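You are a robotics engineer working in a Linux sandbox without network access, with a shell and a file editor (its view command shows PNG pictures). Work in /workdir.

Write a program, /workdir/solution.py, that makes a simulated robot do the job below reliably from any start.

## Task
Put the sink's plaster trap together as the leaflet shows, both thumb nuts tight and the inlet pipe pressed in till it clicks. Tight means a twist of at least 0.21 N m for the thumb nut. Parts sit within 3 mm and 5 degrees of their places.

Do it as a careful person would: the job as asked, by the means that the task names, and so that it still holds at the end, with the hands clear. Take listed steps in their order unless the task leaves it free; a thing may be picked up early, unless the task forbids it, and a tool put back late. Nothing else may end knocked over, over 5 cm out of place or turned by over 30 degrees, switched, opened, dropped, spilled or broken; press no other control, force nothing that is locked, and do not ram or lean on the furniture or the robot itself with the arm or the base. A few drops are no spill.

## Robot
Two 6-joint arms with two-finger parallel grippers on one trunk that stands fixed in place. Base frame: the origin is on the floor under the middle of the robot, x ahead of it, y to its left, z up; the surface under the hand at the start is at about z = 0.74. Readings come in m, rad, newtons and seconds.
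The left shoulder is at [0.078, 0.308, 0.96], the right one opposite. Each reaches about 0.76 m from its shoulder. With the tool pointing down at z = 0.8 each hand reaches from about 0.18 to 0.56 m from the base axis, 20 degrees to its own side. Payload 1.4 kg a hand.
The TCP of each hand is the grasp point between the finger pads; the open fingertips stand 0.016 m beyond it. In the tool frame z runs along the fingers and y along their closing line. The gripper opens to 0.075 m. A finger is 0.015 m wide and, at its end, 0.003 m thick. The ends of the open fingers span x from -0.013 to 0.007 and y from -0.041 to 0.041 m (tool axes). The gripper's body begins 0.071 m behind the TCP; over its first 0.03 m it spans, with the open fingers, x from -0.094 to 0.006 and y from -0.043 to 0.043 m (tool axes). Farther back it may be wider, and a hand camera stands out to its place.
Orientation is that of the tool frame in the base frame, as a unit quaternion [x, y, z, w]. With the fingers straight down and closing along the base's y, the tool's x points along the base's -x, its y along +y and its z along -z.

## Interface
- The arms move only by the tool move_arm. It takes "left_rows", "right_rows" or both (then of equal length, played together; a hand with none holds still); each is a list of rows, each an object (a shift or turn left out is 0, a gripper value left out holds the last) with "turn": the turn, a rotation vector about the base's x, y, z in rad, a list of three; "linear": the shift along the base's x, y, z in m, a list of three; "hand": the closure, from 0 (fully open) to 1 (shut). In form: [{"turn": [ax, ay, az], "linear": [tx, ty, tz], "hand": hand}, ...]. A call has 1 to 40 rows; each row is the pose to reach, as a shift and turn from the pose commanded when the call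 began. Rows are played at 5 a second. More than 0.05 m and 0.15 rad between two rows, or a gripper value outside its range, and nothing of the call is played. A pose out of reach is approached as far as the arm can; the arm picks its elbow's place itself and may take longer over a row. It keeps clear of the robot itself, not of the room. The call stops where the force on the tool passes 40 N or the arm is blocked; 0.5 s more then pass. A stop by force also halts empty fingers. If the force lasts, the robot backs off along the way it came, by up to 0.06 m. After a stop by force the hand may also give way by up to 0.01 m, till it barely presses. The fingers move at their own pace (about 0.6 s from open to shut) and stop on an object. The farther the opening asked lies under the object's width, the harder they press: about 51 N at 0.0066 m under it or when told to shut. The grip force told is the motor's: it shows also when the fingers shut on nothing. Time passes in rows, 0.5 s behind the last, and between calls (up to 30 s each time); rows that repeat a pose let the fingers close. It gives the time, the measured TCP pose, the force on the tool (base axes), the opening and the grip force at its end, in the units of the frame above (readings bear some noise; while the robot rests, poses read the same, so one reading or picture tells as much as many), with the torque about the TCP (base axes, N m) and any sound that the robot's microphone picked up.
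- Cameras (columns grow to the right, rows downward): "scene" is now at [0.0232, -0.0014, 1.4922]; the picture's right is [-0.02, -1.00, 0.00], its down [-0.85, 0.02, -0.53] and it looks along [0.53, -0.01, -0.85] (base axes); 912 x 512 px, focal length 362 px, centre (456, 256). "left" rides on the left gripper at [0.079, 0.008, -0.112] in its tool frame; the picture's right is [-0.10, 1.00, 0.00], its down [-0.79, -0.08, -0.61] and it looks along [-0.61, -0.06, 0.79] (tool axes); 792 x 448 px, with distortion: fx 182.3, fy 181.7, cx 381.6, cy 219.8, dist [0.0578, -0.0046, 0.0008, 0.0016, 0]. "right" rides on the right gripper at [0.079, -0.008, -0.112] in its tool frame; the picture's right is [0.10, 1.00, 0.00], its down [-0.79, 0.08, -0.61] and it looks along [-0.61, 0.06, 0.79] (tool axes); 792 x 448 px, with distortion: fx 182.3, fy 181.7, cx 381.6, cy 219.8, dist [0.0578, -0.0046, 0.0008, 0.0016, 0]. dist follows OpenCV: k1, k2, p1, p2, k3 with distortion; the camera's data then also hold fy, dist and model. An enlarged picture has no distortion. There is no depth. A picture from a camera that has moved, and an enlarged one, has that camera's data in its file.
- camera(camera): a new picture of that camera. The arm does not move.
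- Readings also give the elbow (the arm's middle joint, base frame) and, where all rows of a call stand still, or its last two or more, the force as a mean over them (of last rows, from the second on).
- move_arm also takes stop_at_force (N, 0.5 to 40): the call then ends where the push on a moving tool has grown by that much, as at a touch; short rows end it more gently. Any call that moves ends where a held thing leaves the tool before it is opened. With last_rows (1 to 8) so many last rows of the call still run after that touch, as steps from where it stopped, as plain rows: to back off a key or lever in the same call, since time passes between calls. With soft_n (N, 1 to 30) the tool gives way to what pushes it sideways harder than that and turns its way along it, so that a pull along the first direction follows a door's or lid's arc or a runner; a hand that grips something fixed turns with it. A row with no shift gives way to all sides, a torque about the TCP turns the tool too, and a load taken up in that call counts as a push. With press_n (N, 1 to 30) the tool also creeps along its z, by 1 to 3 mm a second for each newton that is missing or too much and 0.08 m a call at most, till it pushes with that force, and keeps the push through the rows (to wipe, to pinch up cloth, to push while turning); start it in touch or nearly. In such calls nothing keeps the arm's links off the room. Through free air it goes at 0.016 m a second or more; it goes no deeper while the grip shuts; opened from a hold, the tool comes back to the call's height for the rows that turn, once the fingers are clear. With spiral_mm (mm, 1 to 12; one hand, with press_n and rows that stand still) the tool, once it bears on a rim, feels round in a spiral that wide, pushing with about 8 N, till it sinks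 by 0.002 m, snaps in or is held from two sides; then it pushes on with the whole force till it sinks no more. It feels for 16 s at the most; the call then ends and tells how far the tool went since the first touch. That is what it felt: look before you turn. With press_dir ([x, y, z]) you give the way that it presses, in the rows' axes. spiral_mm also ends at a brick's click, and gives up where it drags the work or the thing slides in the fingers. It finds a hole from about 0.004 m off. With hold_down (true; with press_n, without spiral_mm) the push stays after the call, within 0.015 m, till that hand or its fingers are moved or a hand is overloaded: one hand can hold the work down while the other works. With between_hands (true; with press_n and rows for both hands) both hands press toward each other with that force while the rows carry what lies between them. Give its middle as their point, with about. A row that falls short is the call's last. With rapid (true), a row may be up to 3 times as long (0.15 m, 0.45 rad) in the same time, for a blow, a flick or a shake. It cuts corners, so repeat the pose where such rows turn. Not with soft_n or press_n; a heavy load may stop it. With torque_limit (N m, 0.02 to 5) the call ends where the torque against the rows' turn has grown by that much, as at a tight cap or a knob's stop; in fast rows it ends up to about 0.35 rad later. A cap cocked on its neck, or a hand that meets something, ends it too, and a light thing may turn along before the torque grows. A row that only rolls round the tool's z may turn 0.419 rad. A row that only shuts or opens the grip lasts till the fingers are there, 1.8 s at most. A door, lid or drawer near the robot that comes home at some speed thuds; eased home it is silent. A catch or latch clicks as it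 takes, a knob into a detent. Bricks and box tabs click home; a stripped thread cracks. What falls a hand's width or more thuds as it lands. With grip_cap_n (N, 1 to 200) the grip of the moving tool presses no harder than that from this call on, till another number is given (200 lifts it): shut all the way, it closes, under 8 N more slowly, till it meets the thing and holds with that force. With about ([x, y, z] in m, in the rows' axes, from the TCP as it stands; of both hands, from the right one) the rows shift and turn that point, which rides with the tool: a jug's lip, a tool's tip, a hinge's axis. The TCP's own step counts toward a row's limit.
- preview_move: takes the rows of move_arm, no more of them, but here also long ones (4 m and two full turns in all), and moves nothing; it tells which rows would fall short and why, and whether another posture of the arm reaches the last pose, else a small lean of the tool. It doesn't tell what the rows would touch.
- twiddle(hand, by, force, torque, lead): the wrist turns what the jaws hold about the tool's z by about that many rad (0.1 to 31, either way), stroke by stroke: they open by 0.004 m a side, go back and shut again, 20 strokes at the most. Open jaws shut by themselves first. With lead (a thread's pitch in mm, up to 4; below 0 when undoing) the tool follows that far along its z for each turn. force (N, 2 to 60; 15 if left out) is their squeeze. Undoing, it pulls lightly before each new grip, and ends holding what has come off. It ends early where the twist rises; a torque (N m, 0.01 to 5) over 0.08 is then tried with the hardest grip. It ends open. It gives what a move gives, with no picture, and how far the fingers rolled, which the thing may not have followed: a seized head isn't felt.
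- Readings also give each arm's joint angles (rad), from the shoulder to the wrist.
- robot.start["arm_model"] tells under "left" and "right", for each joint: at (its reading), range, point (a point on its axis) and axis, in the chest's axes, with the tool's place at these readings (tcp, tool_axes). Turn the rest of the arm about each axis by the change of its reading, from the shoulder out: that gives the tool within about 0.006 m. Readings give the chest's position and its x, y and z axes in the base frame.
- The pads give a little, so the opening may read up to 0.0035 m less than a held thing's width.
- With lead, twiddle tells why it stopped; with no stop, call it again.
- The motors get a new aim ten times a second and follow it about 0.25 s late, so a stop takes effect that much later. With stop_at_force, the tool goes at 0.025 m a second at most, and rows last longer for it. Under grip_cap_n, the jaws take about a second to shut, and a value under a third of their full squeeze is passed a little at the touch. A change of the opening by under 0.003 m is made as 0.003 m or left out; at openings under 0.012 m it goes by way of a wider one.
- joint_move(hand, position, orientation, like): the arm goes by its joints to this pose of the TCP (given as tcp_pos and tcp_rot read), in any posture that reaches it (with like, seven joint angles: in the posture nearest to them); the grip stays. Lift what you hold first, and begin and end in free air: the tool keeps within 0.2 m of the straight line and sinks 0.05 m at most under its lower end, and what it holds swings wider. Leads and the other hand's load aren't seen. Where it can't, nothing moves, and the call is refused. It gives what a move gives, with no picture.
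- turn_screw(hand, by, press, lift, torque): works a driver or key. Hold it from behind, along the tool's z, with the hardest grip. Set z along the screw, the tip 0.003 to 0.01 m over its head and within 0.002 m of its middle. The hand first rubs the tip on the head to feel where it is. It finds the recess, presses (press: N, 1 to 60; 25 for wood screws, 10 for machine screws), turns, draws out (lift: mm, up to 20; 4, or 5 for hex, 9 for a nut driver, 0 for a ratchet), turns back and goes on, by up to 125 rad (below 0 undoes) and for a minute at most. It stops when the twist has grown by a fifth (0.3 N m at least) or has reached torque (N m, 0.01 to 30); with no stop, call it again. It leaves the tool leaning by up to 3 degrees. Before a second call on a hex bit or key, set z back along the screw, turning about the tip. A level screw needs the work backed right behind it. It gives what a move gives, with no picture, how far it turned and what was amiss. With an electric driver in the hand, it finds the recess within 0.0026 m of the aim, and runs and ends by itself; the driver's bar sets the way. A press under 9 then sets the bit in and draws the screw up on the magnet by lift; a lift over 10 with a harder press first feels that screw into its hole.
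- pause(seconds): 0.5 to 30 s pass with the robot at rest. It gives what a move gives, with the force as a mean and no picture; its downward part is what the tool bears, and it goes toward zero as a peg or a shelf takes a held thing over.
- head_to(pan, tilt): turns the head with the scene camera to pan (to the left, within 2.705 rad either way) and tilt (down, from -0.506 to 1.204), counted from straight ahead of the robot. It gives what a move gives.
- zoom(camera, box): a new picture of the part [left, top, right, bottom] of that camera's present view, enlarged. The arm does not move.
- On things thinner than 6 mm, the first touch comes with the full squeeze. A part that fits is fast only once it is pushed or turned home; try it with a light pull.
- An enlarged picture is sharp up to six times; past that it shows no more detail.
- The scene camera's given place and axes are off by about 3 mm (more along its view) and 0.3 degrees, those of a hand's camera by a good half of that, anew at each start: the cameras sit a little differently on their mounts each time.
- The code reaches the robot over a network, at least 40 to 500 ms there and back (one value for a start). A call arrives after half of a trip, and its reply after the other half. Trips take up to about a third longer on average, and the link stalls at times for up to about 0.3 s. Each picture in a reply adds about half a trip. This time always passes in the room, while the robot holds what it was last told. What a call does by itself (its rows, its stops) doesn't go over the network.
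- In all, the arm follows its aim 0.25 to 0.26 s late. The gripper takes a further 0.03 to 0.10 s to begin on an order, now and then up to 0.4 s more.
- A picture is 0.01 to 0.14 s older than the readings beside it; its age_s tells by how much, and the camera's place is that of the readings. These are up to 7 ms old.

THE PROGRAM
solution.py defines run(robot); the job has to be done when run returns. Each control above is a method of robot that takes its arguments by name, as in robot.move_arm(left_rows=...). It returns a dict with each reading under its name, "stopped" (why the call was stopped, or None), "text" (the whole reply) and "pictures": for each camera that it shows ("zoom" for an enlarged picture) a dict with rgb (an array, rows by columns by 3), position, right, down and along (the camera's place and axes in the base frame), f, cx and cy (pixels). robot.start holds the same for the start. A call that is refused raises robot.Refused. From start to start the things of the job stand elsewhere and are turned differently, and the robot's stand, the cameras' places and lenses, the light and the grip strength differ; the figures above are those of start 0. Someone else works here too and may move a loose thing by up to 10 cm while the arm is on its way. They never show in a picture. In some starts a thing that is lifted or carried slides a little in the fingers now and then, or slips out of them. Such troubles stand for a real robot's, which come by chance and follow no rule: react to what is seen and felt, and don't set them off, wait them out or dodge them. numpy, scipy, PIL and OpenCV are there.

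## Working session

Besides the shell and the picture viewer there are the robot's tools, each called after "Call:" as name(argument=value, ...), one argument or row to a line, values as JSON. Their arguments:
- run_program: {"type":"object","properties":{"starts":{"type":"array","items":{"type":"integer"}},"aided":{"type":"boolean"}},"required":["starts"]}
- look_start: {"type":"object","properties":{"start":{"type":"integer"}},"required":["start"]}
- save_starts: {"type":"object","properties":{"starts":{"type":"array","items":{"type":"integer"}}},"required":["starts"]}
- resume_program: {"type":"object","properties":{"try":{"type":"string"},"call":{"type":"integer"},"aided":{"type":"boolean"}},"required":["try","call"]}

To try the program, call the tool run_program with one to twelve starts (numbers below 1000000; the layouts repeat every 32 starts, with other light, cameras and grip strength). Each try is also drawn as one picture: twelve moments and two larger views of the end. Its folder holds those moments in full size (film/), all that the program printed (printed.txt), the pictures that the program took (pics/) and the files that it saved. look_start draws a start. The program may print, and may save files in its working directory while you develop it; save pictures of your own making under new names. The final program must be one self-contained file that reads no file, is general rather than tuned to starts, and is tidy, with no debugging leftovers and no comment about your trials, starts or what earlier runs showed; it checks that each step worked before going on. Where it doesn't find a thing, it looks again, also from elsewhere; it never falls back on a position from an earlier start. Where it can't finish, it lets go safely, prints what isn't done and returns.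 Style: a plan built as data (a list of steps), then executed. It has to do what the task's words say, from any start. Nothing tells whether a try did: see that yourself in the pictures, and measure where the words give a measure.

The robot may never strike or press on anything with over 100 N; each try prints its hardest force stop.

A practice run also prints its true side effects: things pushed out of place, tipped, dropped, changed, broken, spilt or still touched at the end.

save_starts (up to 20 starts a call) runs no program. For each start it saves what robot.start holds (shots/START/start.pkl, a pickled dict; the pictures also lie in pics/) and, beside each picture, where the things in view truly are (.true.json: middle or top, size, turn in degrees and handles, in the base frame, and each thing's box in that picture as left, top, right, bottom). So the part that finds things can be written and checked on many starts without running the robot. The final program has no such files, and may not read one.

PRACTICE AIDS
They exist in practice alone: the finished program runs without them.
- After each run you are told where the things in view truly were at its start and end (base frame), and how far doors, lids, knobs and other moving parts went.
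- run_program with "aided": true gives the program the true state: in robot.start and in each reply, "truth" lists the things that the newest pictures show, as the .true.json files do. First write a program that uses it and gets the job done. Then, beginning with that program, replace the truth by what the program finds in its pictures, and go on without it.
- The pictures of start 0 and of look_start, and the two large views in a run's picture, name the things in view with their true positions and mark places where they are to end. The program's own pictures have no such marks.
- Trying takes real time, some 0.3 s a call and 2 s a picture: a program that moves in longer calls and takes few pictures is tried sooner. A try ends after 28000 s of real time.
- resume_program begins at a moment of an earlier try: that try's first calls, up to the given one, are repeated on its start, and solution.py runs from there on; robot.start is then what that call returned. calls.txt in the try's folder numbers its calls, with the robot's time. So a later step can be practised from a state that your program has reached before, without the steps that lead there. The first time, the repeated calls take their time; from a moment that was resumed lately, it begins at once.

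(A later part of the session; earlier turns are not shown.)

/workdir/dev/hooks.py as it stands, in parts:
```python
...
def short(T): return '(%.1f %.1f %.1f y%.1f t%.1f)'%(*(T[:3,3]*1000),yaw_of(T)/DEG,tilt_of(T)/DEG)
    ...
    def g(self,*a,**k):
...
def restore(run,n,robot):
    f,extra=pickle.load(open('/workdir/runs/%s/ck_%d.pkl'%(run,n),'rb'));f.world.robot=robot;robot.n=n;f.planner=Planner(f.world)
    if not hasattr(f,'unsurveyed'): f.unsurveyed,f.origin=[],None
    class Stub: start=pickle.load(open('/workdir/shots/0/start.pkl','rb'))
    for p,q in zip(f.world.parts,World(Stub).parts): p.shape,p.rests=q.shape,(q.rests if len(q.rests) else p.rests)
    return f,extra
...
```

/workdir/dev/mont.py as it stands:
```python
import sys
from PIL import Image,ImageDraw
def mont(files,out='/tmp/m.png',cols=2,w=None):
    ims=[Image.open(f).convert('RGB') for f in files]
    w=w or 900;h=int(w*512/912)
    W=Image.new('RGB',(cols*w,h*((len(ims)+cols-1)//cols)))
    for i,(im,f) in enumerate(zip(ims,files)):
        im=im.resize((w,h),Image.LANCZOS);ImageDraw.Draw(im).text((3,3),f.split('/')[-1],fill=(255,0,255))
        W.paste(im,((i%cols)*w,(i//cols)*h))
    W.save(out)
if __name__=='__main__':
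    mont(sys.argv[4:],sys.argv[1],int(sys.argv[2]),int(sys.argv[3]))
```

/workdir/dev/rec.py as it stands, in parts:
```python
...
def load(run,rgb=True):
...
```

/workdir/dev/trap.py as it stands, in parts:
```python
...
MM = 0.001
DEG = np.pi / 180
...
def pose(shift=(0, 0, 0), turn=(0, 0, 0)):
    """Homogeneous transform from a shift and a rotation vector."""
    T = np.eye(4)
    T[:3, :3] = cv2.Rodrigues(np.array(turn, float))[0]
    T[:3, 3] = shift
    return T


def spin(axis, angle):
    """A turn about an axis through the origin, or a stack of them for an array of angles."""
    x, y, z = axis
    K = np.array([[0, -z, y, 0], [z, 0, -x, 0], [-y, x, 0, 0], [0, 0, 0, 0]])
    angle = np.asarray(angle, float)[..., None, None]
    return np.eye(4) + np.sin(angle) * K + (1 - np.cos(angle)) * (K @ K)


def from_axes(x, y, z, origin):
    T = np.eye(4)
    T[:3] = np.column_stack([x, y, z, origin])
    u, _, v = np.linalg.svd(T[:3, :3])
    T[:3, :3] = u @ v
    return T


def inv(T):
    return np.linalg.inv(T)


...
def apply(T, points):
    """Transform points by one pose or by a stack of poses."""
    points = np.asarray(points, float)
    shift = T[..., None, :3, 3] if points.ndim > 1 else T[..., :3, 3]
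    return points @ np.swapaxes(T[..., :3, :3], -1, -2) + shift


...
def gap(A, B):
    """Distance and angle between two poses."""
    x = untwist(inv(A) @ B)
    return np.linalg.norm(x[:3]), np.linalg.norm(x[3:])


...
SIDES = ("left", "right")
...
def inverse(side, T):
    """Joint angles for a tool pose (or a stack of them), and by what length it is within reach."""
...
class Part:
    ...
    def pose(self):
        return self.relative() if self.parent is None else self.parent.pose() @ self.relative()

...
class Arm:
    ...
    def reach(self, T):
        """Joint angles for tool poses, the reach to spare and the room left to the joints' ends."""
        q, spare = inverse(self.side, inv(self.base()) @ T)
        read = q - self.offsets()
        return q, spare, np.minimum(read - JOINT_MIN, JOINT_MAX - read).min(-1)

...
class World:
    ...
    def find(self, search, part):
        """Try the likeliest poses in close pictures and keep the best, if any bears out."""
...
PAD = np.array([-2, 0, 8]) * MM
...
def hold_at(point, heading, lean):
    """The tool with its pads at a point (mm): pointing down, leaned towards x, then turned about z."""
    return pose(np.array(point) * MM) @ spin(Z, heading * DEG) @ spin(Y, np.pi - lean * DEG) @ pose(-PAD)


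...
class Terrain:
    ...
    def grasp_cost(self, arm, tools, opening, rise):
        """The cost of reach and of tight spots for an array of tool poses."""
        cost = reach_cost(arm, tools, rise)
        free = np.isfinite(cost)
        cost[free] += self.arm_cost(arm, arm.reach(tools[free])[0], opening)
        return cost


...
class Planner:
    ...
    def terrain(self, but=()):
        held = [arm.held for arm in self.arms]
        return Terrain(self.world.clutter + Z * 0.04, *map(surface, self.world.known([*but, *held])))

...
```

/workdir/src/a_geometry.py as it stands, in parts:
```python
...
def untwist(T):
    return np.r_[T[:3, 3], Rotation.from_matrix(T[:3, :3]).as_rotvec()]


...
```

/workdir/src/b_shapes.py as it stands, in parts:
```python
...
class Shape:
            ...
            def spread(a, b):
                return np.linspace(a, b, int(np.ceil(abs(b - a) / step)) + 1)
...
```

```bash
cd /workdir/dev; python3 - <<'EOF'
import rec,numpy as np
from trap import *
np.set_printoptions(precision=1,suppress=True,linewidth=200)
def show(run,lo,hi,name,side='left'):
    L=rec.load('/workdir/runs/'+run)
    for k in range(lo,hi):
        n,kw,r=L[k];T=r.get('truth') or [];T=T if isinstance(T,list) else T.get('things',[])
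        c=[t for t in T if name in t['name']]
        R=Rotation.from_quat(r[side+'_tcp_rot']) if side+'_tcp_rot' in r else None
        print(k,n,len(kw.get(side+'_rows',[])),'t%.1f'%r.get('t',0),np.array(r.get(side+'_tcp_pos',[0]))*1000,c and R is not None and (R.inv().apply(np.array(c[0]['centre'])-r[side+'_tcp_pos'])*1000,c[0]['yaw'],c[0]['tilt']),[round(p['age_s'],2) for p in (r.get('pictures') or {}).values() if 'age_s' in p])
show('032_start11',58,85,'yellow weir')
EOF
cat ../src/d_belief.py
```

```text
58 move_arm 3 t154.0 [668.6  43.6 794.8] (array([ -3.5, -33.7,  32.8]), 180.0, 0) []
59 move_arm 1 t155.5 [666.9  41.7 795.8] (array([ -4. , -30.4,  34.8]), -179.0, 1) []
60 move_arm 12 t158.9 [662.2  41.  875.2] (array([-44.3,  -7.9,  30.3]), -143.0, 3) []
61 zoom 0 t0.0 [0] False [0.03]
62 move_arm 21 t165.0 [378.2 -37.9 905. ] (array([ 16.4, -25.7,  63. ]), -176.0, 6) []
63 zoom 0 t0.0 [0] False [0.03]
64 move_arm 3 t167.4 [385.7 -45.9 888.9] (array([-16.3, -10. ,  57.8]), -176.0, 2) []
65 zoom 0 t0.0 [0] False [0.04]
66 zoom 0 t0.0 [0] False [0.04]
67 move_arm 21 t174.3 [384.5 -41.2 871.5] (array([-15.7, -10.7,  57.5]), -176.0, 1) []
68 move_arm 4 t176.0 [381.9 -40.  884.7] (array([-14.2,  -9.5,  58. ]), -176.0, 0) []
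69 move_arm 2 t177.3 [381.5 -39.9 882.8] (array([-13.7,  -9.1,  57.3]), -176.0, 0) []
70 zoom 0 t0.0 [0] False [0.03]
71 zoom 0 t0.0 [0] False [0.03]
72 move_arm 21 t184.1 [385.9 -47.3 874.4] (array([-16.2,  -9.9,  56.8]), -175.0, 2) []
73 move_arm 4 t186.0 [380.3 -41.7 886.1] (array([-14.3, -10.6,  58.3]), -175.0, 1) []
74 move_arm 2 t187.3 [381.5 -41.4 884.1] (array([-15.1, -11.1,  57.9]), -175.0, 0) []
75 zoom 0 t0.0 [0] False [0.03]
76 zoom 0 t0.0 [0] False [0.04]
77 move_arm 21 t194.0 [384.  -44.6 871.5] (array([-14.9,  -8.7,  56.4]), -175.0, 1) []
78 move_arm 4 t195.8 [381.6 -42.3 885.3] (array([-13.8,  -8.9,  56.6]), -175.0, 1) []
79 move_arm 2 t197.1 [380.1 -39.9 880.1] (array([-14.7,  -8.3,  56.8]), -175.0, 0) []
80 zoom 0 t0.0 [0] False [0.03]
81 zoom 0 t0.0 [0] False [0.02]
82 move_arm 21 t203.8 [378.7 -43.4 863.3] (array([-14.7,  -8.7,  57.3]), -176.0, 0) []
83 move_arm 6 t206.0 [379.8 -42.9 840.8] (array([-15.4, -10.1,  57.3]), -176.0, 0) []
84 move_arm 1 t207.3 [380.1 -43.1 840.9] (array([19. , -7.7, 83.4]), -175.0, 0) []
# ---------------------------------------------------------------- what is known

def spread(shift, turn):
    """Standard deviations of a twist, from mm and degrees."""
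    return np.r_[np.ones(3) * shift * MM, np.ones(3) * turn * DEG]


class Belief:
    """One Gaussian over blocks of six errors each: of cameras, of joints and of the parts' poses."""

    def __init__(self):
        self.slices, self.mean, self.covariance = {}, np.zeros(0), np.zeros((0, 0))

    def __getitem__(self, name):
        return self.mean[self.slices[name]]

    def forget(self, name, deviations, keep=0.0):
        """Let a block fall back, wholly or in part, to zero with the given deviations."""
        if name not in self.slices:
            self.slices[name] = slice(len(self.mean), len(self.mean) + 6)
            self.mean, self.covariance = np.pad(self.mean, (0, 6)), np.pad(self.covariance, (0, 6))
        block = self.slices[name]
        self.mean[block] *= keep
        self.covariance[block] *= keep
        self.covariance[:, block] *= keep
        self.doubt(name, deviations * np.sqrt(1 - keep ** 2))

    def doubt(self, name, deviations):
        block = self.slices[name]
        self.covariance[block, block] += np.diag(np.square(deviations))

    def jacobian(self, predict, names):
        """How the pose that predict() returns is twisted by the errors of the named blocks."""
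        back, H = inv(predict()), np.zeros((6, len(self.mean)))
        for name, k in product(names, range(6)):
            i = self.slices[name].start + k
            self.mean[i] += 1e-6
            D = (back @ predict()) / 1e-6
            self.mean[i] -= 1e-6
            H[:, i] = D[0, 3], D[1, 3], D[2, 3], D[2, 1], D[0, 2], D[1, 0]
        return H

    def uncertainty(self, predict, names):
        H = self.jacobian(predict, names)
        return H @ self.covariance @ H.T

    def learn(self, predict, names, fit):
        """Iterated Kalman update with a fit of the pose that predict() returns."""
        before = self.mean.copy()
        for _ in range(3):
            H = self.jacobian(predict, names)
            gain = self.covariance @ H.T @ inv(fit.information @ H @ self.covariance @ H.T + np.eye(6))
            miss = H @ (self.mean - before) - untwist(inv(fit.C) @ predict())
            self.mean = before + gain @ (fit.information @ miss + fit.pull)
        self.covariance -= gain @ fit.information @ H @ self.covariance
        self.covariance = (self.covariance + self.covariance.T) / 2


class Part:
    """A thing with a pose on the table (parent None), in a hand or on another part."""

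    def __init__(self, belief, name, shape, rests):
        self.belief, self.name, self.shape, self.rests = belief, name, shape, rests
        self.parent = self.local = self.pivot = None

    def put(self, T, deviations, parent=None, pivot=None):
        """Start anew from a pose; its errors are along the parent's axes and about the pivot."""
        self.parent = parent
        self.local = T if parent is None else inv(parent.pose()) @ T
        self.pivot = apply(self.local, self.shape.middle) if pivot is None else pivot
        self.belief.forget(self.name, deviations)

    def lose(self):
        self.parent = self.local = None

    def root(self):
        """The part on which this one sits, or else itself."""
        return self.parent if isinstance(self.parent, Part) else self

    def known(self):
        return self.root().local is not None

    def relative(self):
        error = self.belief[self.name]
        return pose(self.pivot + error[:3], error[3:]) @ shifted(self.local, -self.pivot)

    def pose(self):
        return self.relative() if self.parent is None else self.parent.pose() @ self.relative()

    def middle(self):
        return apply(self.pose(), self.shape.middle)

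    def blocks(self):
        return [self.name] + ([] if self.parent is None else self.parent.blocks())
```

```bash
cd /workdir/dev; python3 - <<'EOF'
import rec,numpy as np
L=rec.load('/workdir/runs/032_start11')
for k in (60,61,62,63,64):
    print(k,L[k][2]['text'][:700].replace('\n',' | '));print()
    for p in (L[k][2].get('pictures') or {}).values(): print({a:np.round(b,4).tolist() for a,b in p.items() if a in('position','along','age_s')})
EOF
python3 mont.py /tmp/m.jpg 2 800 ../runs/032_start11/ov/o00{57,61,63,65}.jpg
```

```text
60 t: 158.9 | left_tcp_pos: [0.6622, 0.041, 0.8752] | left_tcp_rot: [0.387, 0.815, -0.214, 0.374] | left_wrist_force: [9.9, -1.8, 0.5] | left_torque: [0.02, 0.09, -0.06] | left_grip_width: 0.0036 | left_grasp_force: 58.9 | left_joint angles: [0.307, 1.253, 0.0, 0.461, 0.651, 1.075, -0.374] | left_elbow: [0.3181, 0.218, 1.042] | right_tcp_pos: [0.1953, -0.476, 1.0462] | right_tcp_rot: [0.453, 0.884, -0.057, 0.106] | right_wrist_force: [-0.7, -0.3, 0.5] | right_torque: [-0.02, -0.01, 0.01] | right_grip_width: 0.0376 | right_grasp_force: 0.0 | right_joint angles: [-0.913, -0.208, 0.0, 1.731, 1.379, 1.583, 0.033] | right_elbow: [0.0389, -0.2729, 1.2181] | left joints allow a turn about the tool's z of: [1.571, -0.175] | chest positio

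61 3.75 times; it has an f, cx and cy of its own

{'position': [0.5867, 0.1536, 0.887], 'along': [0.5601, -0.8283, -0.0094], 'age_s': 0.027}
62 t: 165.0 | left_tcp_pos: [0.3782, -0.0379, 0.905] | left_tcp_rot: [0.61, 0.666, -0.312, 0.295] | left_wrist_force: [-3.1, 1.1, 1.5] | left_torque: [-0.02, 0.07, 0.04] | left_grip_width: 0.0036 | left_grasp_force: 58.9 | left_joint angles: [0.637, 0.394, 0.0, 1.826, 0.278, 0.908, -0.618] | left_elbow: [0.1579, 0.228, 1.2041] | right_tcp_pos: [0.1953, -0.476, 1.0462] | right_tcp_rot: [0.453, 0.884, -0.057, 0.106] | right_wrist_force: [0.6, -0.1, 0.7] | right_torque: [-0.05, 0.01, 0.01] | right_grip_width: 0.0376 | right_grasp_force: 0.0 | right_joint angles: [-0.913, -0.208, 0.0, 1.731, 1.379, 1.583, 0.033] | right_elbow: [0.0389, -0.2729, 1.2181] | left joints allow a turn about the tool's z of: [1.396, -2.793] | chest position

63 1.96 times; it has an f, cx and cy of its own

{'position': [0.372, 0.1026, 0.9081], 'along': [0.0002, -0.9993, -0.0393], 'age_s': 0.033}
64 t: 167.4 | left_tcp_pos: [0.3857, -0.0459, 0.8889] | left_tcp_rot: [0.602, 0.654, -0.322, 0.327] | left_wrist_force: [0.5, 0.3, 1.5] | left_torque: [0.11, -0.02, 0.04] | left_grip_width: 0.0036 | left_grasp_force: 59.1 | left_joint angles: [0.632, 0.429, 0.0, 1.892, 0.094, 0.885, -0.586] | left_elbow: [0.165, 0.223, 1.2001] | right_tcp_pos: [0.195, -0.4755, 1.0462] | right_tcp_rot: [0.453, 0.884, -0.057, 0.106] | right_wrist_force: [1.5, -0.3, -0.2] | right_torque: [-0.04, 0.01, -0.02] | right_grip_width: 0.0376 | right_grasp_force: 0.1 | right_joint angles: [-0.913, -0.208, 0.0, 1.731, 1.379, 1.583, 0.033] | right_elbow: [0.0389, -0.2729, 1.2181] | left joints allow a turn about the tool's z of: [1.396, -2.618] | chest positi
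```

View /tmp/m.jpg

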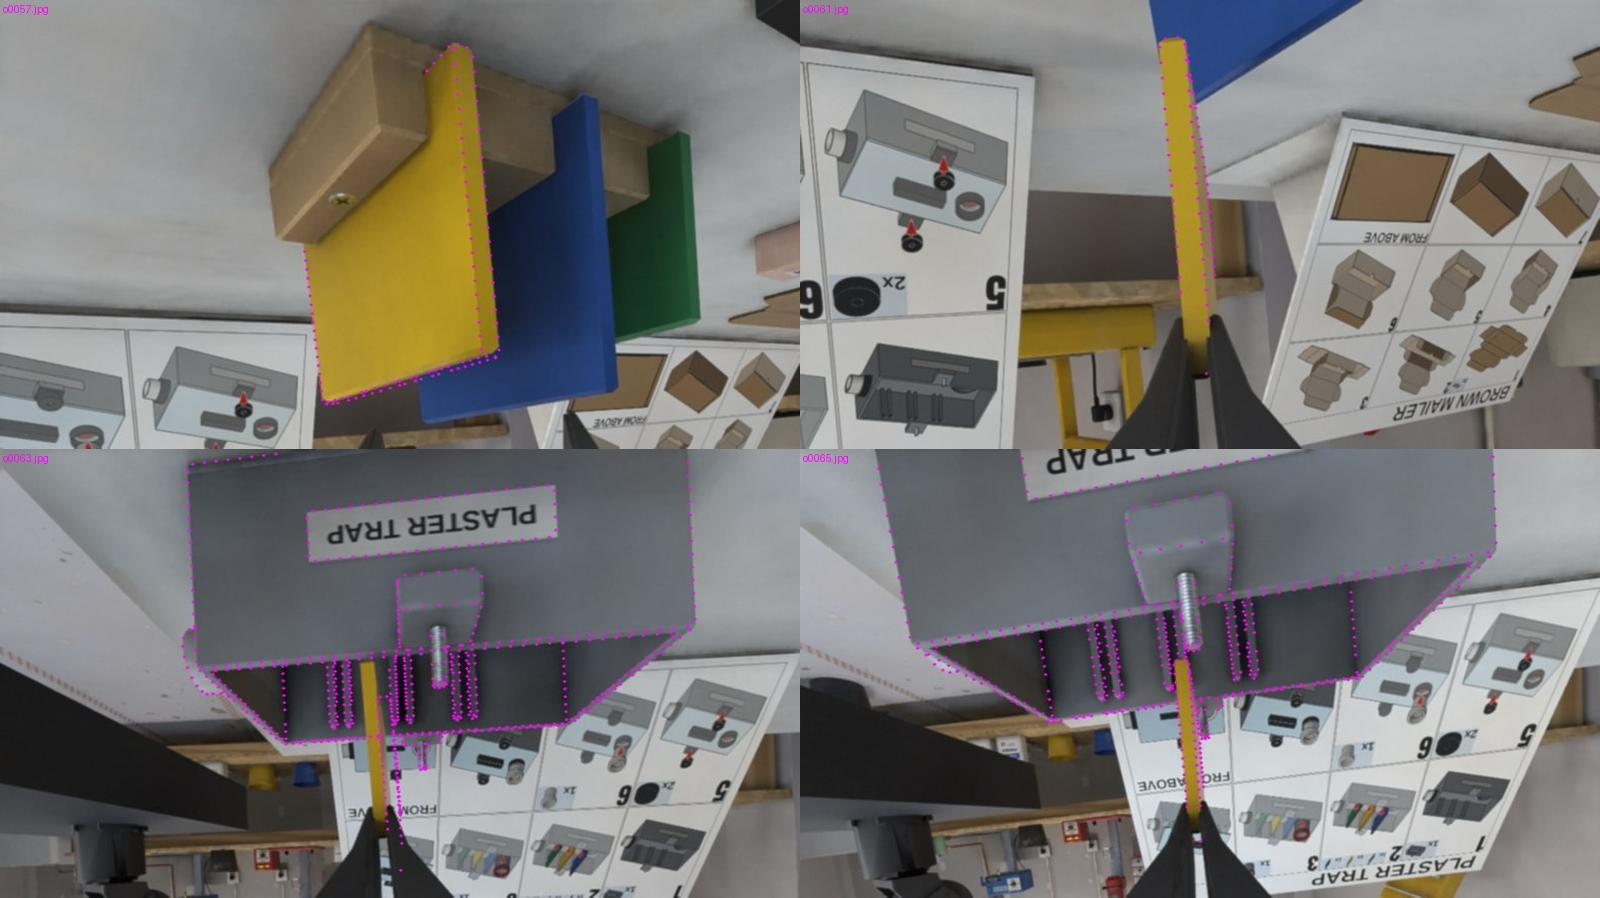

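```bash
cd /workdir/dev; python3 - <<'EOF'
import rec,numpy as np
from trap import *
np.set_printoptions(precision=1,suppress=True,linewidth=200)
def tcp(r,s): return pose(r[s+'_tcp_pos'],Rotation.from_quat(r[s+'_tcp_rot']).as_rotvec())
def cam(p): return from_axes(*(p[k] for k in("right","down","along","position")))
for st in (0,2,3,4,5,6,7,8,9,10,11,13):
    L=rec.load('/workdir/runs/032_start%d'%st);M={s:inv(tcp(L[0][2],s))@cam(L[0][2]['pictures'][s]) for s in SIDES};out=[];ds=[]
    for k,(n,kw,r) in enumerate(L):
        if 't' in r: last=r
        if n=='zoom' and kw['camera'] in SIDES:
            s=kw['camera'];T=cam(r['pictures']['zoom'])@inv(M[s]);d=gap(T,tcp(last,s));ds.append(d[0]*1000)
            if d[0]>1.5*MM: out.append('#%d %.1fmm %.1f°'%(k,d[0]*1000,d[1]/DEG))
    print(st,len(ds),'median %.2f'%np.median(ds),out)
L=rec.load('/workdir/runs/032_start11')
for k in (45,47,49,54,56,58,59,60,62,64,90,96,98,100,101,106,108,110,111):
    n,kw,r=L[k];q=np.delete(r['left_joint angles'],2)
    print(k,q/DEG,inverse('left',tcp(r,'left'))[0]/DEG, r['text'][r['text'].find('head pan'):][30:200].replace('\n','|'))
EOF
```

```text
0 289 median 0.49 []
2 29 median 1.16 []
3 48 median 0.77 ['#169 1.7mm 0.4°', '#175 1.7mm 0.2°', '#187 1.9mm 0.1°', '#205 1.5mm 0.2°']
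4 298 median 0.60 []
5 30 median 0.43 ['#114 2.0mm 0.2°']
6 57 median 0.73 ['#81 2.0mm 0.3°']
7 348 median 0.61 ['#100 2.1mm 0.2°', '#218 1.5mm 0.2°']
8 44 median 0.64 ['#41 1.7mm 0.3°', '#157 1.7mm 0.2°', '#163 1.7mm 0.3°', '#182 1.7mm 0.2°', '#200 1.5mm 0.2°']
9 42 median 0.38 []
10 287 median 0.73 ['#34 1.5mm 0.1°', '#46 2.1mm 0.2°', '#53 1.9mm 0.2°', '#376 1.5mm 0.1°', '#377 1.6mm 0.1°', '#378 1.6mm 0.1°', '#379 1.7mm 0.1°', '#380 1.8mm 0.1°', '#381 1.8mm 0.1°', '#382 1.8mm 0.1°', '#383 1.8mm 0.1°']
11 26 median 1.09 ['#48 1.6mm 0.2°', '#61 5.7mm 0.9°', '#63 10.1mm 1.4°', '#86 1.7mm 0.1°', '#120 3.2mm 0.3°', '#126 1.8mm 0.1°']
13 243 median 0.61 []
45 [ 16.3  69.   39.1  26.3  57.5 -25.5] [ 16.3  68.9  39.1  26.2  57.4 -25.4] 
47 [ 16.1  72.7  36.6  24.6  57.6 -25.3] [ 16.1  72.6  37.   24.4  57.7 -25.3] 
49 [ 15.8  77.3  33.8  23.8  57.7 -25.3] [ 15.8  77.5  33.3  24.1  57.6 -25.3] 
54 [ 17.6  66.8  43.8  21.7  63.1 -20.2] [ 17.6  66.8  44.   21.6  63.  -20.2] 
56 [ 17.5  68.9  45.6  17.5  62.8 -20.3] [ 17.6  68.8  45.8  17.4  62.9 -20.2] 
58 [ 17.4  72.   46.   14.2  62.8 -20.4] [ 17.4  72.1  45.9  14.2  62.8 -20.4] 
59 [ 17.2  72.   46.3  14.   60.3 -23.4] [ 17.2  71.9  46.3  14.   60.5 -23.3] 
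60 [ 17.6  71.8  26.4  37.3  61.6 -21.4] [ 17.6  71.8  26.4  37.3  61.7 -21.4] 
62 [ 36.5  22.6 104.6  15.9  52.  -35.4] [ 36.5  22.7 104.4  16.1  52.  -35.4] 
64 [ 36.2  24.6 108.4   5.4  50.7 -33.6] [ 36.2  24.6 108.5   5.3  50.7 -33.6] 
90 [ 16.1  71.6  41.5   5.2  63.5 -10.6] [ 16.1  71.6  41.5   5.1  63.4 -10.6] 
96 [ 15.8  73.   38.7   7.6  62.7 -10.1] [ 15.8  73.   38.7   7.6  62.6 -10.2] 
98 [15.4 77.8 33.9  8.9 62.5 -9.3] [15.3 77.9 33.7  9.1 62.4 -9.3] 
100 [14.9 82.  31.7  7.6 62.3 -8.8] [14.9 82.1 31.5  7.7 62.3 -8.9] 
101 [15.  81.2 33.8  6.6 62.2 -8.9] [15.  81.3 33.7  6.6 62.3 -8.9] 
106 [17.1 71.  41.9  7.  69.1 -6.9] [17.1 71.  41.9  7.  69.2 -6.9] 
108 [16.8 73.9 42.   4.7 68.6 -6.5] [16.8 73.8 42.3  4.5 68.6 -6.5] 
110 [16.3 76.4 40.9  3.4 68.2 -6.5] [16.3 76.4 41.   3.3 68.2 -6.5] 
111 [16.3 77.7 39.6  3.8 68.2 -6.6] [16.4 77.8 39.5  3.8 68.2 -6.7] 
```

```bash
cd /workdir/dev; cat > cmdq.py <<'EOF'
import rec,numpy as np
from trap import *
def tcp(r,s): return pose(r[s+'_tcp_pos'],Rotation.from_quat(r[s+'_tcp_rot']).as_rotvec())
def moves(run):
    L=rec.load('/workdir/runs/'+run);C={s:tcp(L[0][2],s) for s in SIDES}
    for k,(n,kw,r) in enumerate(L):
        if n!='move_arm' or 'refused' in r: continue
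        for s in SIDES:
            if s+'_rows' in kw:
                rows=[]
                for w in kw[s+'_rows']:
                    T=C[s].copy();T[:3,:3]=Rotation.from_rotvec(w['turn']).as_matrix()@T[:3,:3];T[:3,3]+=w['linear'];rows.append(T)
                C[s]=tcp(r,s) if r['stopped'] or 'out of reach' in r['text'] else rows[-1]
                yield k,s,np.array(rows),r
EOF
python3 - <<'EOF'
from cmdq import *
np.set_printoptions(precision=1,suppress=True,linewidth=200)
for st in (0,2,3,4,5,6,7,8,9,10,11,13):
    for k,s,rows,r in moves('032_start%d'%st):
        q=inverse(s,rows[-1])[0];e=(q-inverse(s,tcp(r,s))[0])/DEG
        if np.abs(e).max()>3.6 and not r['stopped']: print(st,k,s[0],len(rows),'cmd',q/DEG,'behind',e,'w %.1f'%(r[s+'_grip_width']*1000))
for k,s,rows,r in moves('032_start11'):
    if k in(60,): print(inverse(s,rows)[0]/DEG)
EOF
```

```text
4 43 l 11 cmd [ 12.8  29.5 123.5  29.1  86.5 -79.7] behind [-0.5  2.5  1.4 -2.2 -4.6 -0.6] w 13.6
4 44 l 1 cmd [ 12.8  29.5 123.5  29.1  86.5 -79.7] behind [-0.4  2.4  1.  -1.4 -3.7 -0.7] w 23.4
8 42 l 11 cmd [  0.1  35.8 111.9  35.3  89.8 -89. ] behind [-0.2  2.5  1.1 -1.1 -3.7 -0.3] w 13.7
9 43 l 10 cmd [ 18.5  16.9 139.3  21.7  86.5 -73. ] behind [-0.9  3.2  1.5 -4.3 -2.  -0.6] w 13.5
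10 54 l 11 cmd [  5.9  23.8 133.9  21.6  91.2 -83.3] behind [-0.4  2.9  0.8 -1.  -3.6 -0.6] w 13.7
[[ 17.4  71.4  45.8  15.6  62.2 -20.9]
 [ 17.4  70.5  44.8  16.4  62.2 -20.9]
 [ 17.4  69.8  44.3  17.6  62.2 -20.9]
 [ 17.4  69.   43.5  19.2  62.2 -20.9]
 [ 17.4  68.3  42.3  21.2  62.2 -20.9]
 [ 17.4  67.7  40.7  23.4  62.2 -20.9]
 [ 17.4  67.3  38.7  25.8  62.2 -20.9]
 [ 17.4  67.1  36.3  28.3  62.2 -20.9]
 [ 17.4  67.8  33.7  30.8  62.2 -20.9]
 [ 17.4  68.7  31.   33.1  62.2 -20.9]
 [ 17.4  69.1  28.9  34.7  62.2 -20.9]
 [ 17.4  69.3  28.1  35.4  62.2 -20.9]]
```

```bash
cd /workdir/dev; python3 - <<'EOF'
from cmdq import *
np.set_printoptions(precision=2,suppress=True,linewidth=200)
def cam(p): return from_axes(*(p[k] for k in("right","down","along","position")))
for st in (2,3,6,8,11):
    L=rec.load('/workdir/runs/032_start%d'%st);M={s:inv(tcp(L[0][2],s))@cam(L[0][2]['pictures'][s]) for s in SIDES};D={s:[] for s in SIDES};W=[]
    for k,(n,kw,r) in enumerate(L):
        if 't' in r: last=r
        if n=='zoom' and kw['camera'] in SIDES:
            s=kw['camera'];T=cam(r['pictures']['zoom'])@inv(M[s]);D[s].append(untwist(inv(tcp(last,s))@T)/spread(1,1))
            if s=='left': W.append((T-tcp(last,s))[:3,3]*1000)
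    d=np.array(D['left']);print(st,'tool frame median',np.median(d,0),'mad',np.median(np.abs(d-np.median(d,0)),0),'world',np.median(W,0),np.median(np.abs(W),0))
print(L[5][2].keys(),L[6][2]['pictures']['zoom'].keys())
print(L[0][2]['pictures']['left'],L[0][2]['left_tcp_rot'])
EOF
sed -n 1,163p ../src/a_geometry.py
```

```text
2 tool frame median [ 0.07  0.89  0.66 -0.02  0.    0.  ] mad [0.15 0.29 0.33 0.03 0.03 0.04] world [ 0.99 -0.38 -0.24] [0.99 0.38 0.24]
3 tool frame median [ 0.27  0.05  0.57 -0.05  0.03 -0.06] mad [0.46 0.28 0.18 0.05 0.05 0.03] world [ 0.4   0.05 -0.62] [0.4  0.25 0.62]
6 tool frame median [-0.44  0.19  0.6   0.03 -0.02  0.01] mad [0.23 0.21 0.21 0.05 0.05 0.02] world [ 0.6  -0.38 -0.17] [0.6  0.38 0.3 ]
8 tool frame median [-0.08  0.26 -0.22 -0.   -0.03  0.06] mad [0.3  0.21 0.2  0.04 0.05 0.04] world [-0.03  0.01  0.29] [0.28 0.3  0.31]
11 tool frame median [-0.97 -0.29  0.24 -0.02  0.06  0.07] mad [0.26 0.16 0.33 0.05 0.04 0.06] world [ 0.07 -0.6   0.71] [0.14 0.6  0.74]
dict_keys(['stopped', 'text', '2.19 times; it has an f, cx and cy of its own', 'truth', 'pictures']) dict_keys(['position', 'right', 'down', 'along', 'f', 'cx', 'cy', 'age_s', 'file'])
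{'position': array([0.22, 0.16, 1.1 ]), 'right': array([ 0.1 ,  0.99, -0.  ]), 'down': array([ 0.8 , -0.08,  0.6 ]), 'along': array([ 0.6 , -0.06, -0.8 ]), 'f': 182.3, 'cx': 381.6, 'cy': 219.8, 'fy': 181.7, 'dist': array([ 0.06, -0.  ,  0.  ,  0.  ,  0.  ]), 'model': 'radial', 'age_s': 0.038} [0.003, 1.0, 0.0, -0.008]
"""Assemble the plaster trap: weirs, strainer basket, lid, thumb nuts and inlet pipe.

Parts are found and measured by fitting their edges to the pictures. Every carry is planned
against a height map of the table, and every fit is aimed by looking at the held part and
its seat in the same pictures. Lengths are in metres unless a name or a docstring says mm.
"""
import re
from contextlib import suppress
from dataclasses import dataclass, field, replace
from functools import cache
from itertools import product

import cv2
import numpy as np
from scipy import ndimage
from scipy.spatial import distance
from scipy.spatial.transform import Rotation

MM = 0.001
DEG = np.pi / 180
TABLE = 0.74
X, Y, Z = np.eye(3)


class Trouble(Exception):
    """A step could not be carried out as planned."""


# ---------------------------------------------------------------- rigid motions

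def pose(shift=(0, 0, 0), turn=(0, 0, 0)):
    """Homogeneous transform from a shift and a rotation vector."""
    T = np.eye(4)
    T[:3, :3] = cv2.Rodrigues(np.array(turn, float))[0]
    T[:3, 3] = shift
    return T


def spin(axis, angle):
    """A turn about an axis through the origin, or a stack of them for an array of angles."""
    x, y, z = axis
    K = np.array([[0, -z, y, 0], [z, 0, -x, 0], [-y, x, 0, 0], [0, 0, 0, 0]])
    angle = np.asarray(angle, float)[..., None, None]
    return np.eye(4) + np.sin(angle) * K + (1 - np.cos(angle)) * (K @ K)


def from_axes(x, y, z, origin):
    T = np.eye(4)
    T[:3] = np.column_stack([x, y, z, origin])
    u, _, v = np.linalg.svd(T[:3, :3])
    T[:3, :3] = u @ v
    return T


def inv(T):
    return np.linalg.inv(T)


def twist(x):
    return pose(x[:3], x[3:])


def untwist(T):
    return np.r_[T[:3, 3], Rotation.from_matrix(T[:3, :3]).as_rotvec()]


def apply(T, points):
    """Transform points by one pose or by a stack of poses."""
    points = np.asarray(points, float)
    shift = T[..., None, :3, 3] if points.ndim > 1 else T[..., :3, 3]
    return points @ np.swapaxes(T[..., :3, :3], -1, -2) + shift


def shifted(T, by):
    T = T.copy()
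    T[..., :3, 3] += by
    return T


def gap(A, B):
    """Distance and angle between two poses."""
    x = untwist(inv(A) @ B)
    return np.linalg.norm(x[:3]), np.linalg.norm(x[3:])


def between(A, B, share):
    turn = Rotation.from_matrix(B[:3, :3] @ A[:3, :3].T).as_rotvec()
    T = pose(turn=turn * share) @ A
    T[:3, 3] = A[:3, 3] + share * (B[:3, 3] - A[:3, 3])
    return T


def yaw_of(T):
    return np.arctan2(T[..., 1, 0], T[..., 0, 0])


def tilt_of(T):
    return np.arccos(np.clip(T[..., 2, 2], -1, 1))


def on_table(x, y, yaw=0.0):
    return pose((x, y, TABLE), Z * yaw)


# ---------------------------------------------------------------- arm kinematics

BASE = np.array([0.06, -0.3, 0.96])
SHOULDER, UPPER_ARM, WRIST_LINK = 0.02, 0.264, 0.074
FOREARM, FOREARM_BEND = np.hypot(0.06, 0.245), np.arctan2(0.06, 0.245)
TCP_OFFSET = np.array([0.044, 0.0, 0.1663])
JOINT_MIN = np.array([-2.583, -1.536, 0.035, -1.536, 0.035, -2.059])
JOINT_MAX = np.array([3.019, 2.059, 3.054, 1.536, 3.107, 2.059])
DECK_CORNER = np.array([0.162, 0.848])
HAND_BALLS = np.array([(-29, 0, -54, 78), (86, 0, -110, 28), (-44, 0, -200, 80)]) * MM
MIRROR = np.diag([1.0, -1.0, 1.0, 1.0])
SIDES = ("left", "right")


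def links(side, q):
    """Poses of the shoulder, elbow, wrist and tool for six joint angles, or for rows of them."""
    q = np.transpose(q)
    shoulder = shifted(spin(Z, q[0]), BASE) @ shifted(spin(Y, q[1]), X * SHOULDER)
    elbow = shoulder @ shifted(spin(Y, q[2]), Z * UPPER_ARM)
    wrist = elbow @ shifted(spin(Y, q[3]), (-0.06, 0, 0.245))
    tool = wrist @ shifted(spin(X, q[4] - np.pi / 2), Z * WRIST_LINK) @ spin(Z, q[5]) @ pose(TCP_OFFSET)
    frames = np.array([shoulder, elbow, wrist, tool])
    return MIRROR @ frames @ MIRROR if side == "left" else frames


def forward(side, q):
    return links(side, q)[3]


def body_gap(T):
    """How far the right hand at T stays from the robot's deck and from its own shoulder."""
    balls = apply(T, HAND_BALLS[:, :3])
    deck = np.linalg.norm(np.maximum(balls[..., ::2] - DECK_CORNER, 0), axis=-1) - HAND_BALLS[:, 3]
    return np.minimum(deck.min(-1), np.linalg.norm(balls[..., 2, :] - BASE, axis=-1) - 0.19)


def inverse(side, T):
    """Joint angles for a tool pose (or a stack of them), and by what length it is within reach."""
    if side == "left":
        T = MIRROR @ T @ MIRROR
    R = T[..., :3, :3]
    centre = T[..., :3, 3] - R @ TCP_OFFSET - BASE
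    heading = np.arctan2(centre[..., 1], centre[..., 0])
    c, s = np.cos(heading), np.sin(heading)
    across = c[..., None] * R[..., 1, :] - s[..., None] * R[..., 0, :]
    pitch = np.arctan2(c * R[..., 0, 2] + s * R[..., 1, 2], R[..., 2, 2])
    pitch = np.where(pitch < -1, pitch + 2 * np.pi, pitch)
    out = np.hypot(centre[..., 0], centre[..., 1]) - SHOULDER - WRIST_LINK * np.sin(pitch)
    up = centre[..., 2] - WRIST_LINK * np.cos(pitch)
    reach = np.hypot(out, up)
    bend = np.arccos(np.clip(
        (reach ** 2 - UPPER_ARM ** 2 - FOREARM ** 2) / (2 * UPPER_ARM * FOREARM), -1, 1))
    shoulder = np.arctan2(out, up) - np.arctan2(
        FOREARM * np.sin(bend), UPPER_ARM + FOREARM * np.cos(bend))
    elbow = bend + FOREARM_BEND
    q = np.stack([heading, shoulder, elbow, pitch - shoulder - elbow,
                  np.arccos(np.clip(across[..., 2], -1, 1)),
                  np.arctan2(across[..., 0], across[..., 1])], -1)
    return q, np.minimum(UPPER_ARM + FOREARM - reach, body_gap(T))
```

```bash
cd /workdir/dev; sed -n 1,126p ../src/b_shapes.py | grep -n "def hand_shape" ; sed -n '/^def hand_shape/,$p' ../src/b_shapes.py; python3 - <<'EOF'
import os;os.environ['OMP_NUM_THREADS']='1'
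from trap import *
import hooks,pickle
np.set_printoptions(precision=1,suppress=True,linewidth=200)
class R: pass
for run,n in(('032_start2',122),('032_start6',99),('032_start11',88)):
    f,steps=hooks.restore(run,n,R());w=f.world;g=w.weirs[2];P=f.planner
    print(run,hooks.short(g.pose()),[ (a.belief[a.side+' base']/spread(1,1))[:3] for a in P.arms])
    t=P.terrain([w.weirs[0],w.weirs[1],w.lid])
    for name,rise,share in(('now',.1,0),('rise45',.045,0),('rise45 half',.045,.5),('rise45 tool x',.045,1)):
      for arm in P.arms:
        best=[]
        for depth,lean,skew,v in product((6,9),(30,40,45,50,54,57,60,63,66,69,72),range(-54,55,1),(0,1)):
            A=hold_at((0,-40,56-depth),90+skew*(1-share),lean)
            best.append((abs(skew),depth,lean,g.pose()@spin(Z,np.pi*v)@A@pose(PAD)@spin(X,np.sign(skew)*abs(skew)*share*DEG*-1)@pose(-PAD),0))
            if share: best.append((abs(skew),depth,lean,g.pose()@spin(Z,np.pi*v)@A@pose(PAD)@spin(X,np.sign(skew)*abs(skew)*share*DEG)@pose(-PAD),1))
        T=np.array([b[3] for b in best]);c=t.grasp_cost(arm,T,.045,rise)
        ang=np.degrees(np.arccos(np.abs(T[:,:3,1]@g.pose()[:3,0])));ang[~np.isfinite(c)]=np.inf;k=ang.argmin()
        if np.isfinite(ang[k]): print('  ',name,arm.side,'angle %.0f'%ang[k],best[k][:3],'spare %.0f'%(arm.reach(T[k])[1]*1000),'cost %.1f'%c[k])
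EOF
```

```text
def hand_shape(opening, with_camera):
    """The gripper at an opening in mm, as blocks in the tool frame."""
    s, half = Shape(), opening / 2
    for side in (-1, 1):
        for (z1, *_), (z0, back, front, thick) in zip(FINGER_STATIONS, FINGER_STATIONS[1:]):
            s.box((back, front), (side * (half - 0.5), side * (half + thick)), (z0, z1 + 1), False)
    s.box((-94, 10), (-half - 30, half + 30), (-75, -58), False)
    s.box((-94, 10), (-45, 45), (-101, -75), False)
    s.box((-78, -10), (-34, 34), (-275, -101), False)
    if with_camera:
        s.box((-10, 75), (-14, 14), (-136, -116), False)
        s.box((62, 101), (-24, 24), (-146, -110), False)
    return s


def link_shape(x, z):
    s = Shape()
    s.box(x, (-36, 36), z, False)
    return s


LINK_SHAPES = (link_shape((-36, 36), (0, 300)), link_shape((-90, 30), (-30, 260)),
               link_shape((-36, 36), (-30, 100)))


@cache
def finger_points(opening):
    """Points on the fingers at an opening in mm, close enough to feel out narrow gaps."""
    stations = np.array(FINGER_STATIONS, float)[::-1]
    points = []
    for z in (16, 10, 3, -5, -14, -24, -35, -47):
        back, front, thick = (np.interp(z, stations[:, 0], column) for column in stations.T[1:])
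        for x in np.linspace(back, front, int((front - back) / 8) + 2):
            points += [(x, side * (opening / 2 + out), z) for side in (-1, 1) for out in (0, thick)]
    return np.array(points) * MM


@cache
def palm_points(opening):
    points = hand_shape(opening, True).cloud(22 * MM)
    return points[points[:, 2] < -55 * MM]
032_start2 (727.4 0.8 745.9 y0.9 t0.0) [array([-14.1,   1.3,   0.9]), array([-8.4, -3. , -2.3])]
   now left angle 46 (46, 6, 69) spare 7 cost 5.1
   now right angle 45 (45, 6, 69) spare 8 cost 8.7
   rise45 left angle 43 (43, 6, 69) spare 3 cost 4.0
   rise45 right angle 42 (42, 6, 69) spare 3 cost 7.5
   rise45 half left angle 40 (41, 6, 66) spare 4 cost 3.7
   rise45 half right angle 41 (42, 6, 66) spare 7 cost 5.9
   rise45 tool x left angle 36 (36, 6, 63) spare 4 cost 4.2
   rise45 tool x right angle 39 (39, 6, 54) spare 5 cost 4.9
032_start6 (731.4 0.1 745.9 y0.1 t0.0) [array([ 0.8, -7.1, -0.7]), array([-7.2, -0.3,  1.2])]
   now left angle 38 (38, 6, 69) spare 7 cost 4.1
   now right angle 44 (44, 6, 69) spare 6 cost 5.3
   rise45 left angle 36 (36, 6, 69) spare 3 cost 4.0
   rise45 right angle 42 (42, 6, 69) spare 3 cost 4.6
   rise45 half left angle 34 (35, 6, 66) spare 5 cost 3.4
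   rise45 half right angle 39 (40, 6, 66) spare 4 cost 4.3
   rise45 tool x left angle 31 (31, 6, 63) spare 4 cost 3.6
   rise45 tool x right angle 35 (35, 6, 63) spare 3 cost 4.7
032_start11 (735.6 0.6 745.9 y-0.1 t0.0) [array([-28.7,   4.5,  -5.2]), array([ 7.9,  2.2, -0.4])]
   now right angle 38 (38, 6, 69) spare 8 cost 4.5
   rise45 right angle 36 (36, 6, 69) spare 5 cost 4.5
   rise45 half right angle 33 (34, 6, 66) spare 4 cost 4.1
   rise45 tool x left angle 54 (54, 6, 54) spare 4 cost 5.2
   rise45 tool x right angle 31 (31, 6, 63) spare 5 cost 4.0
```

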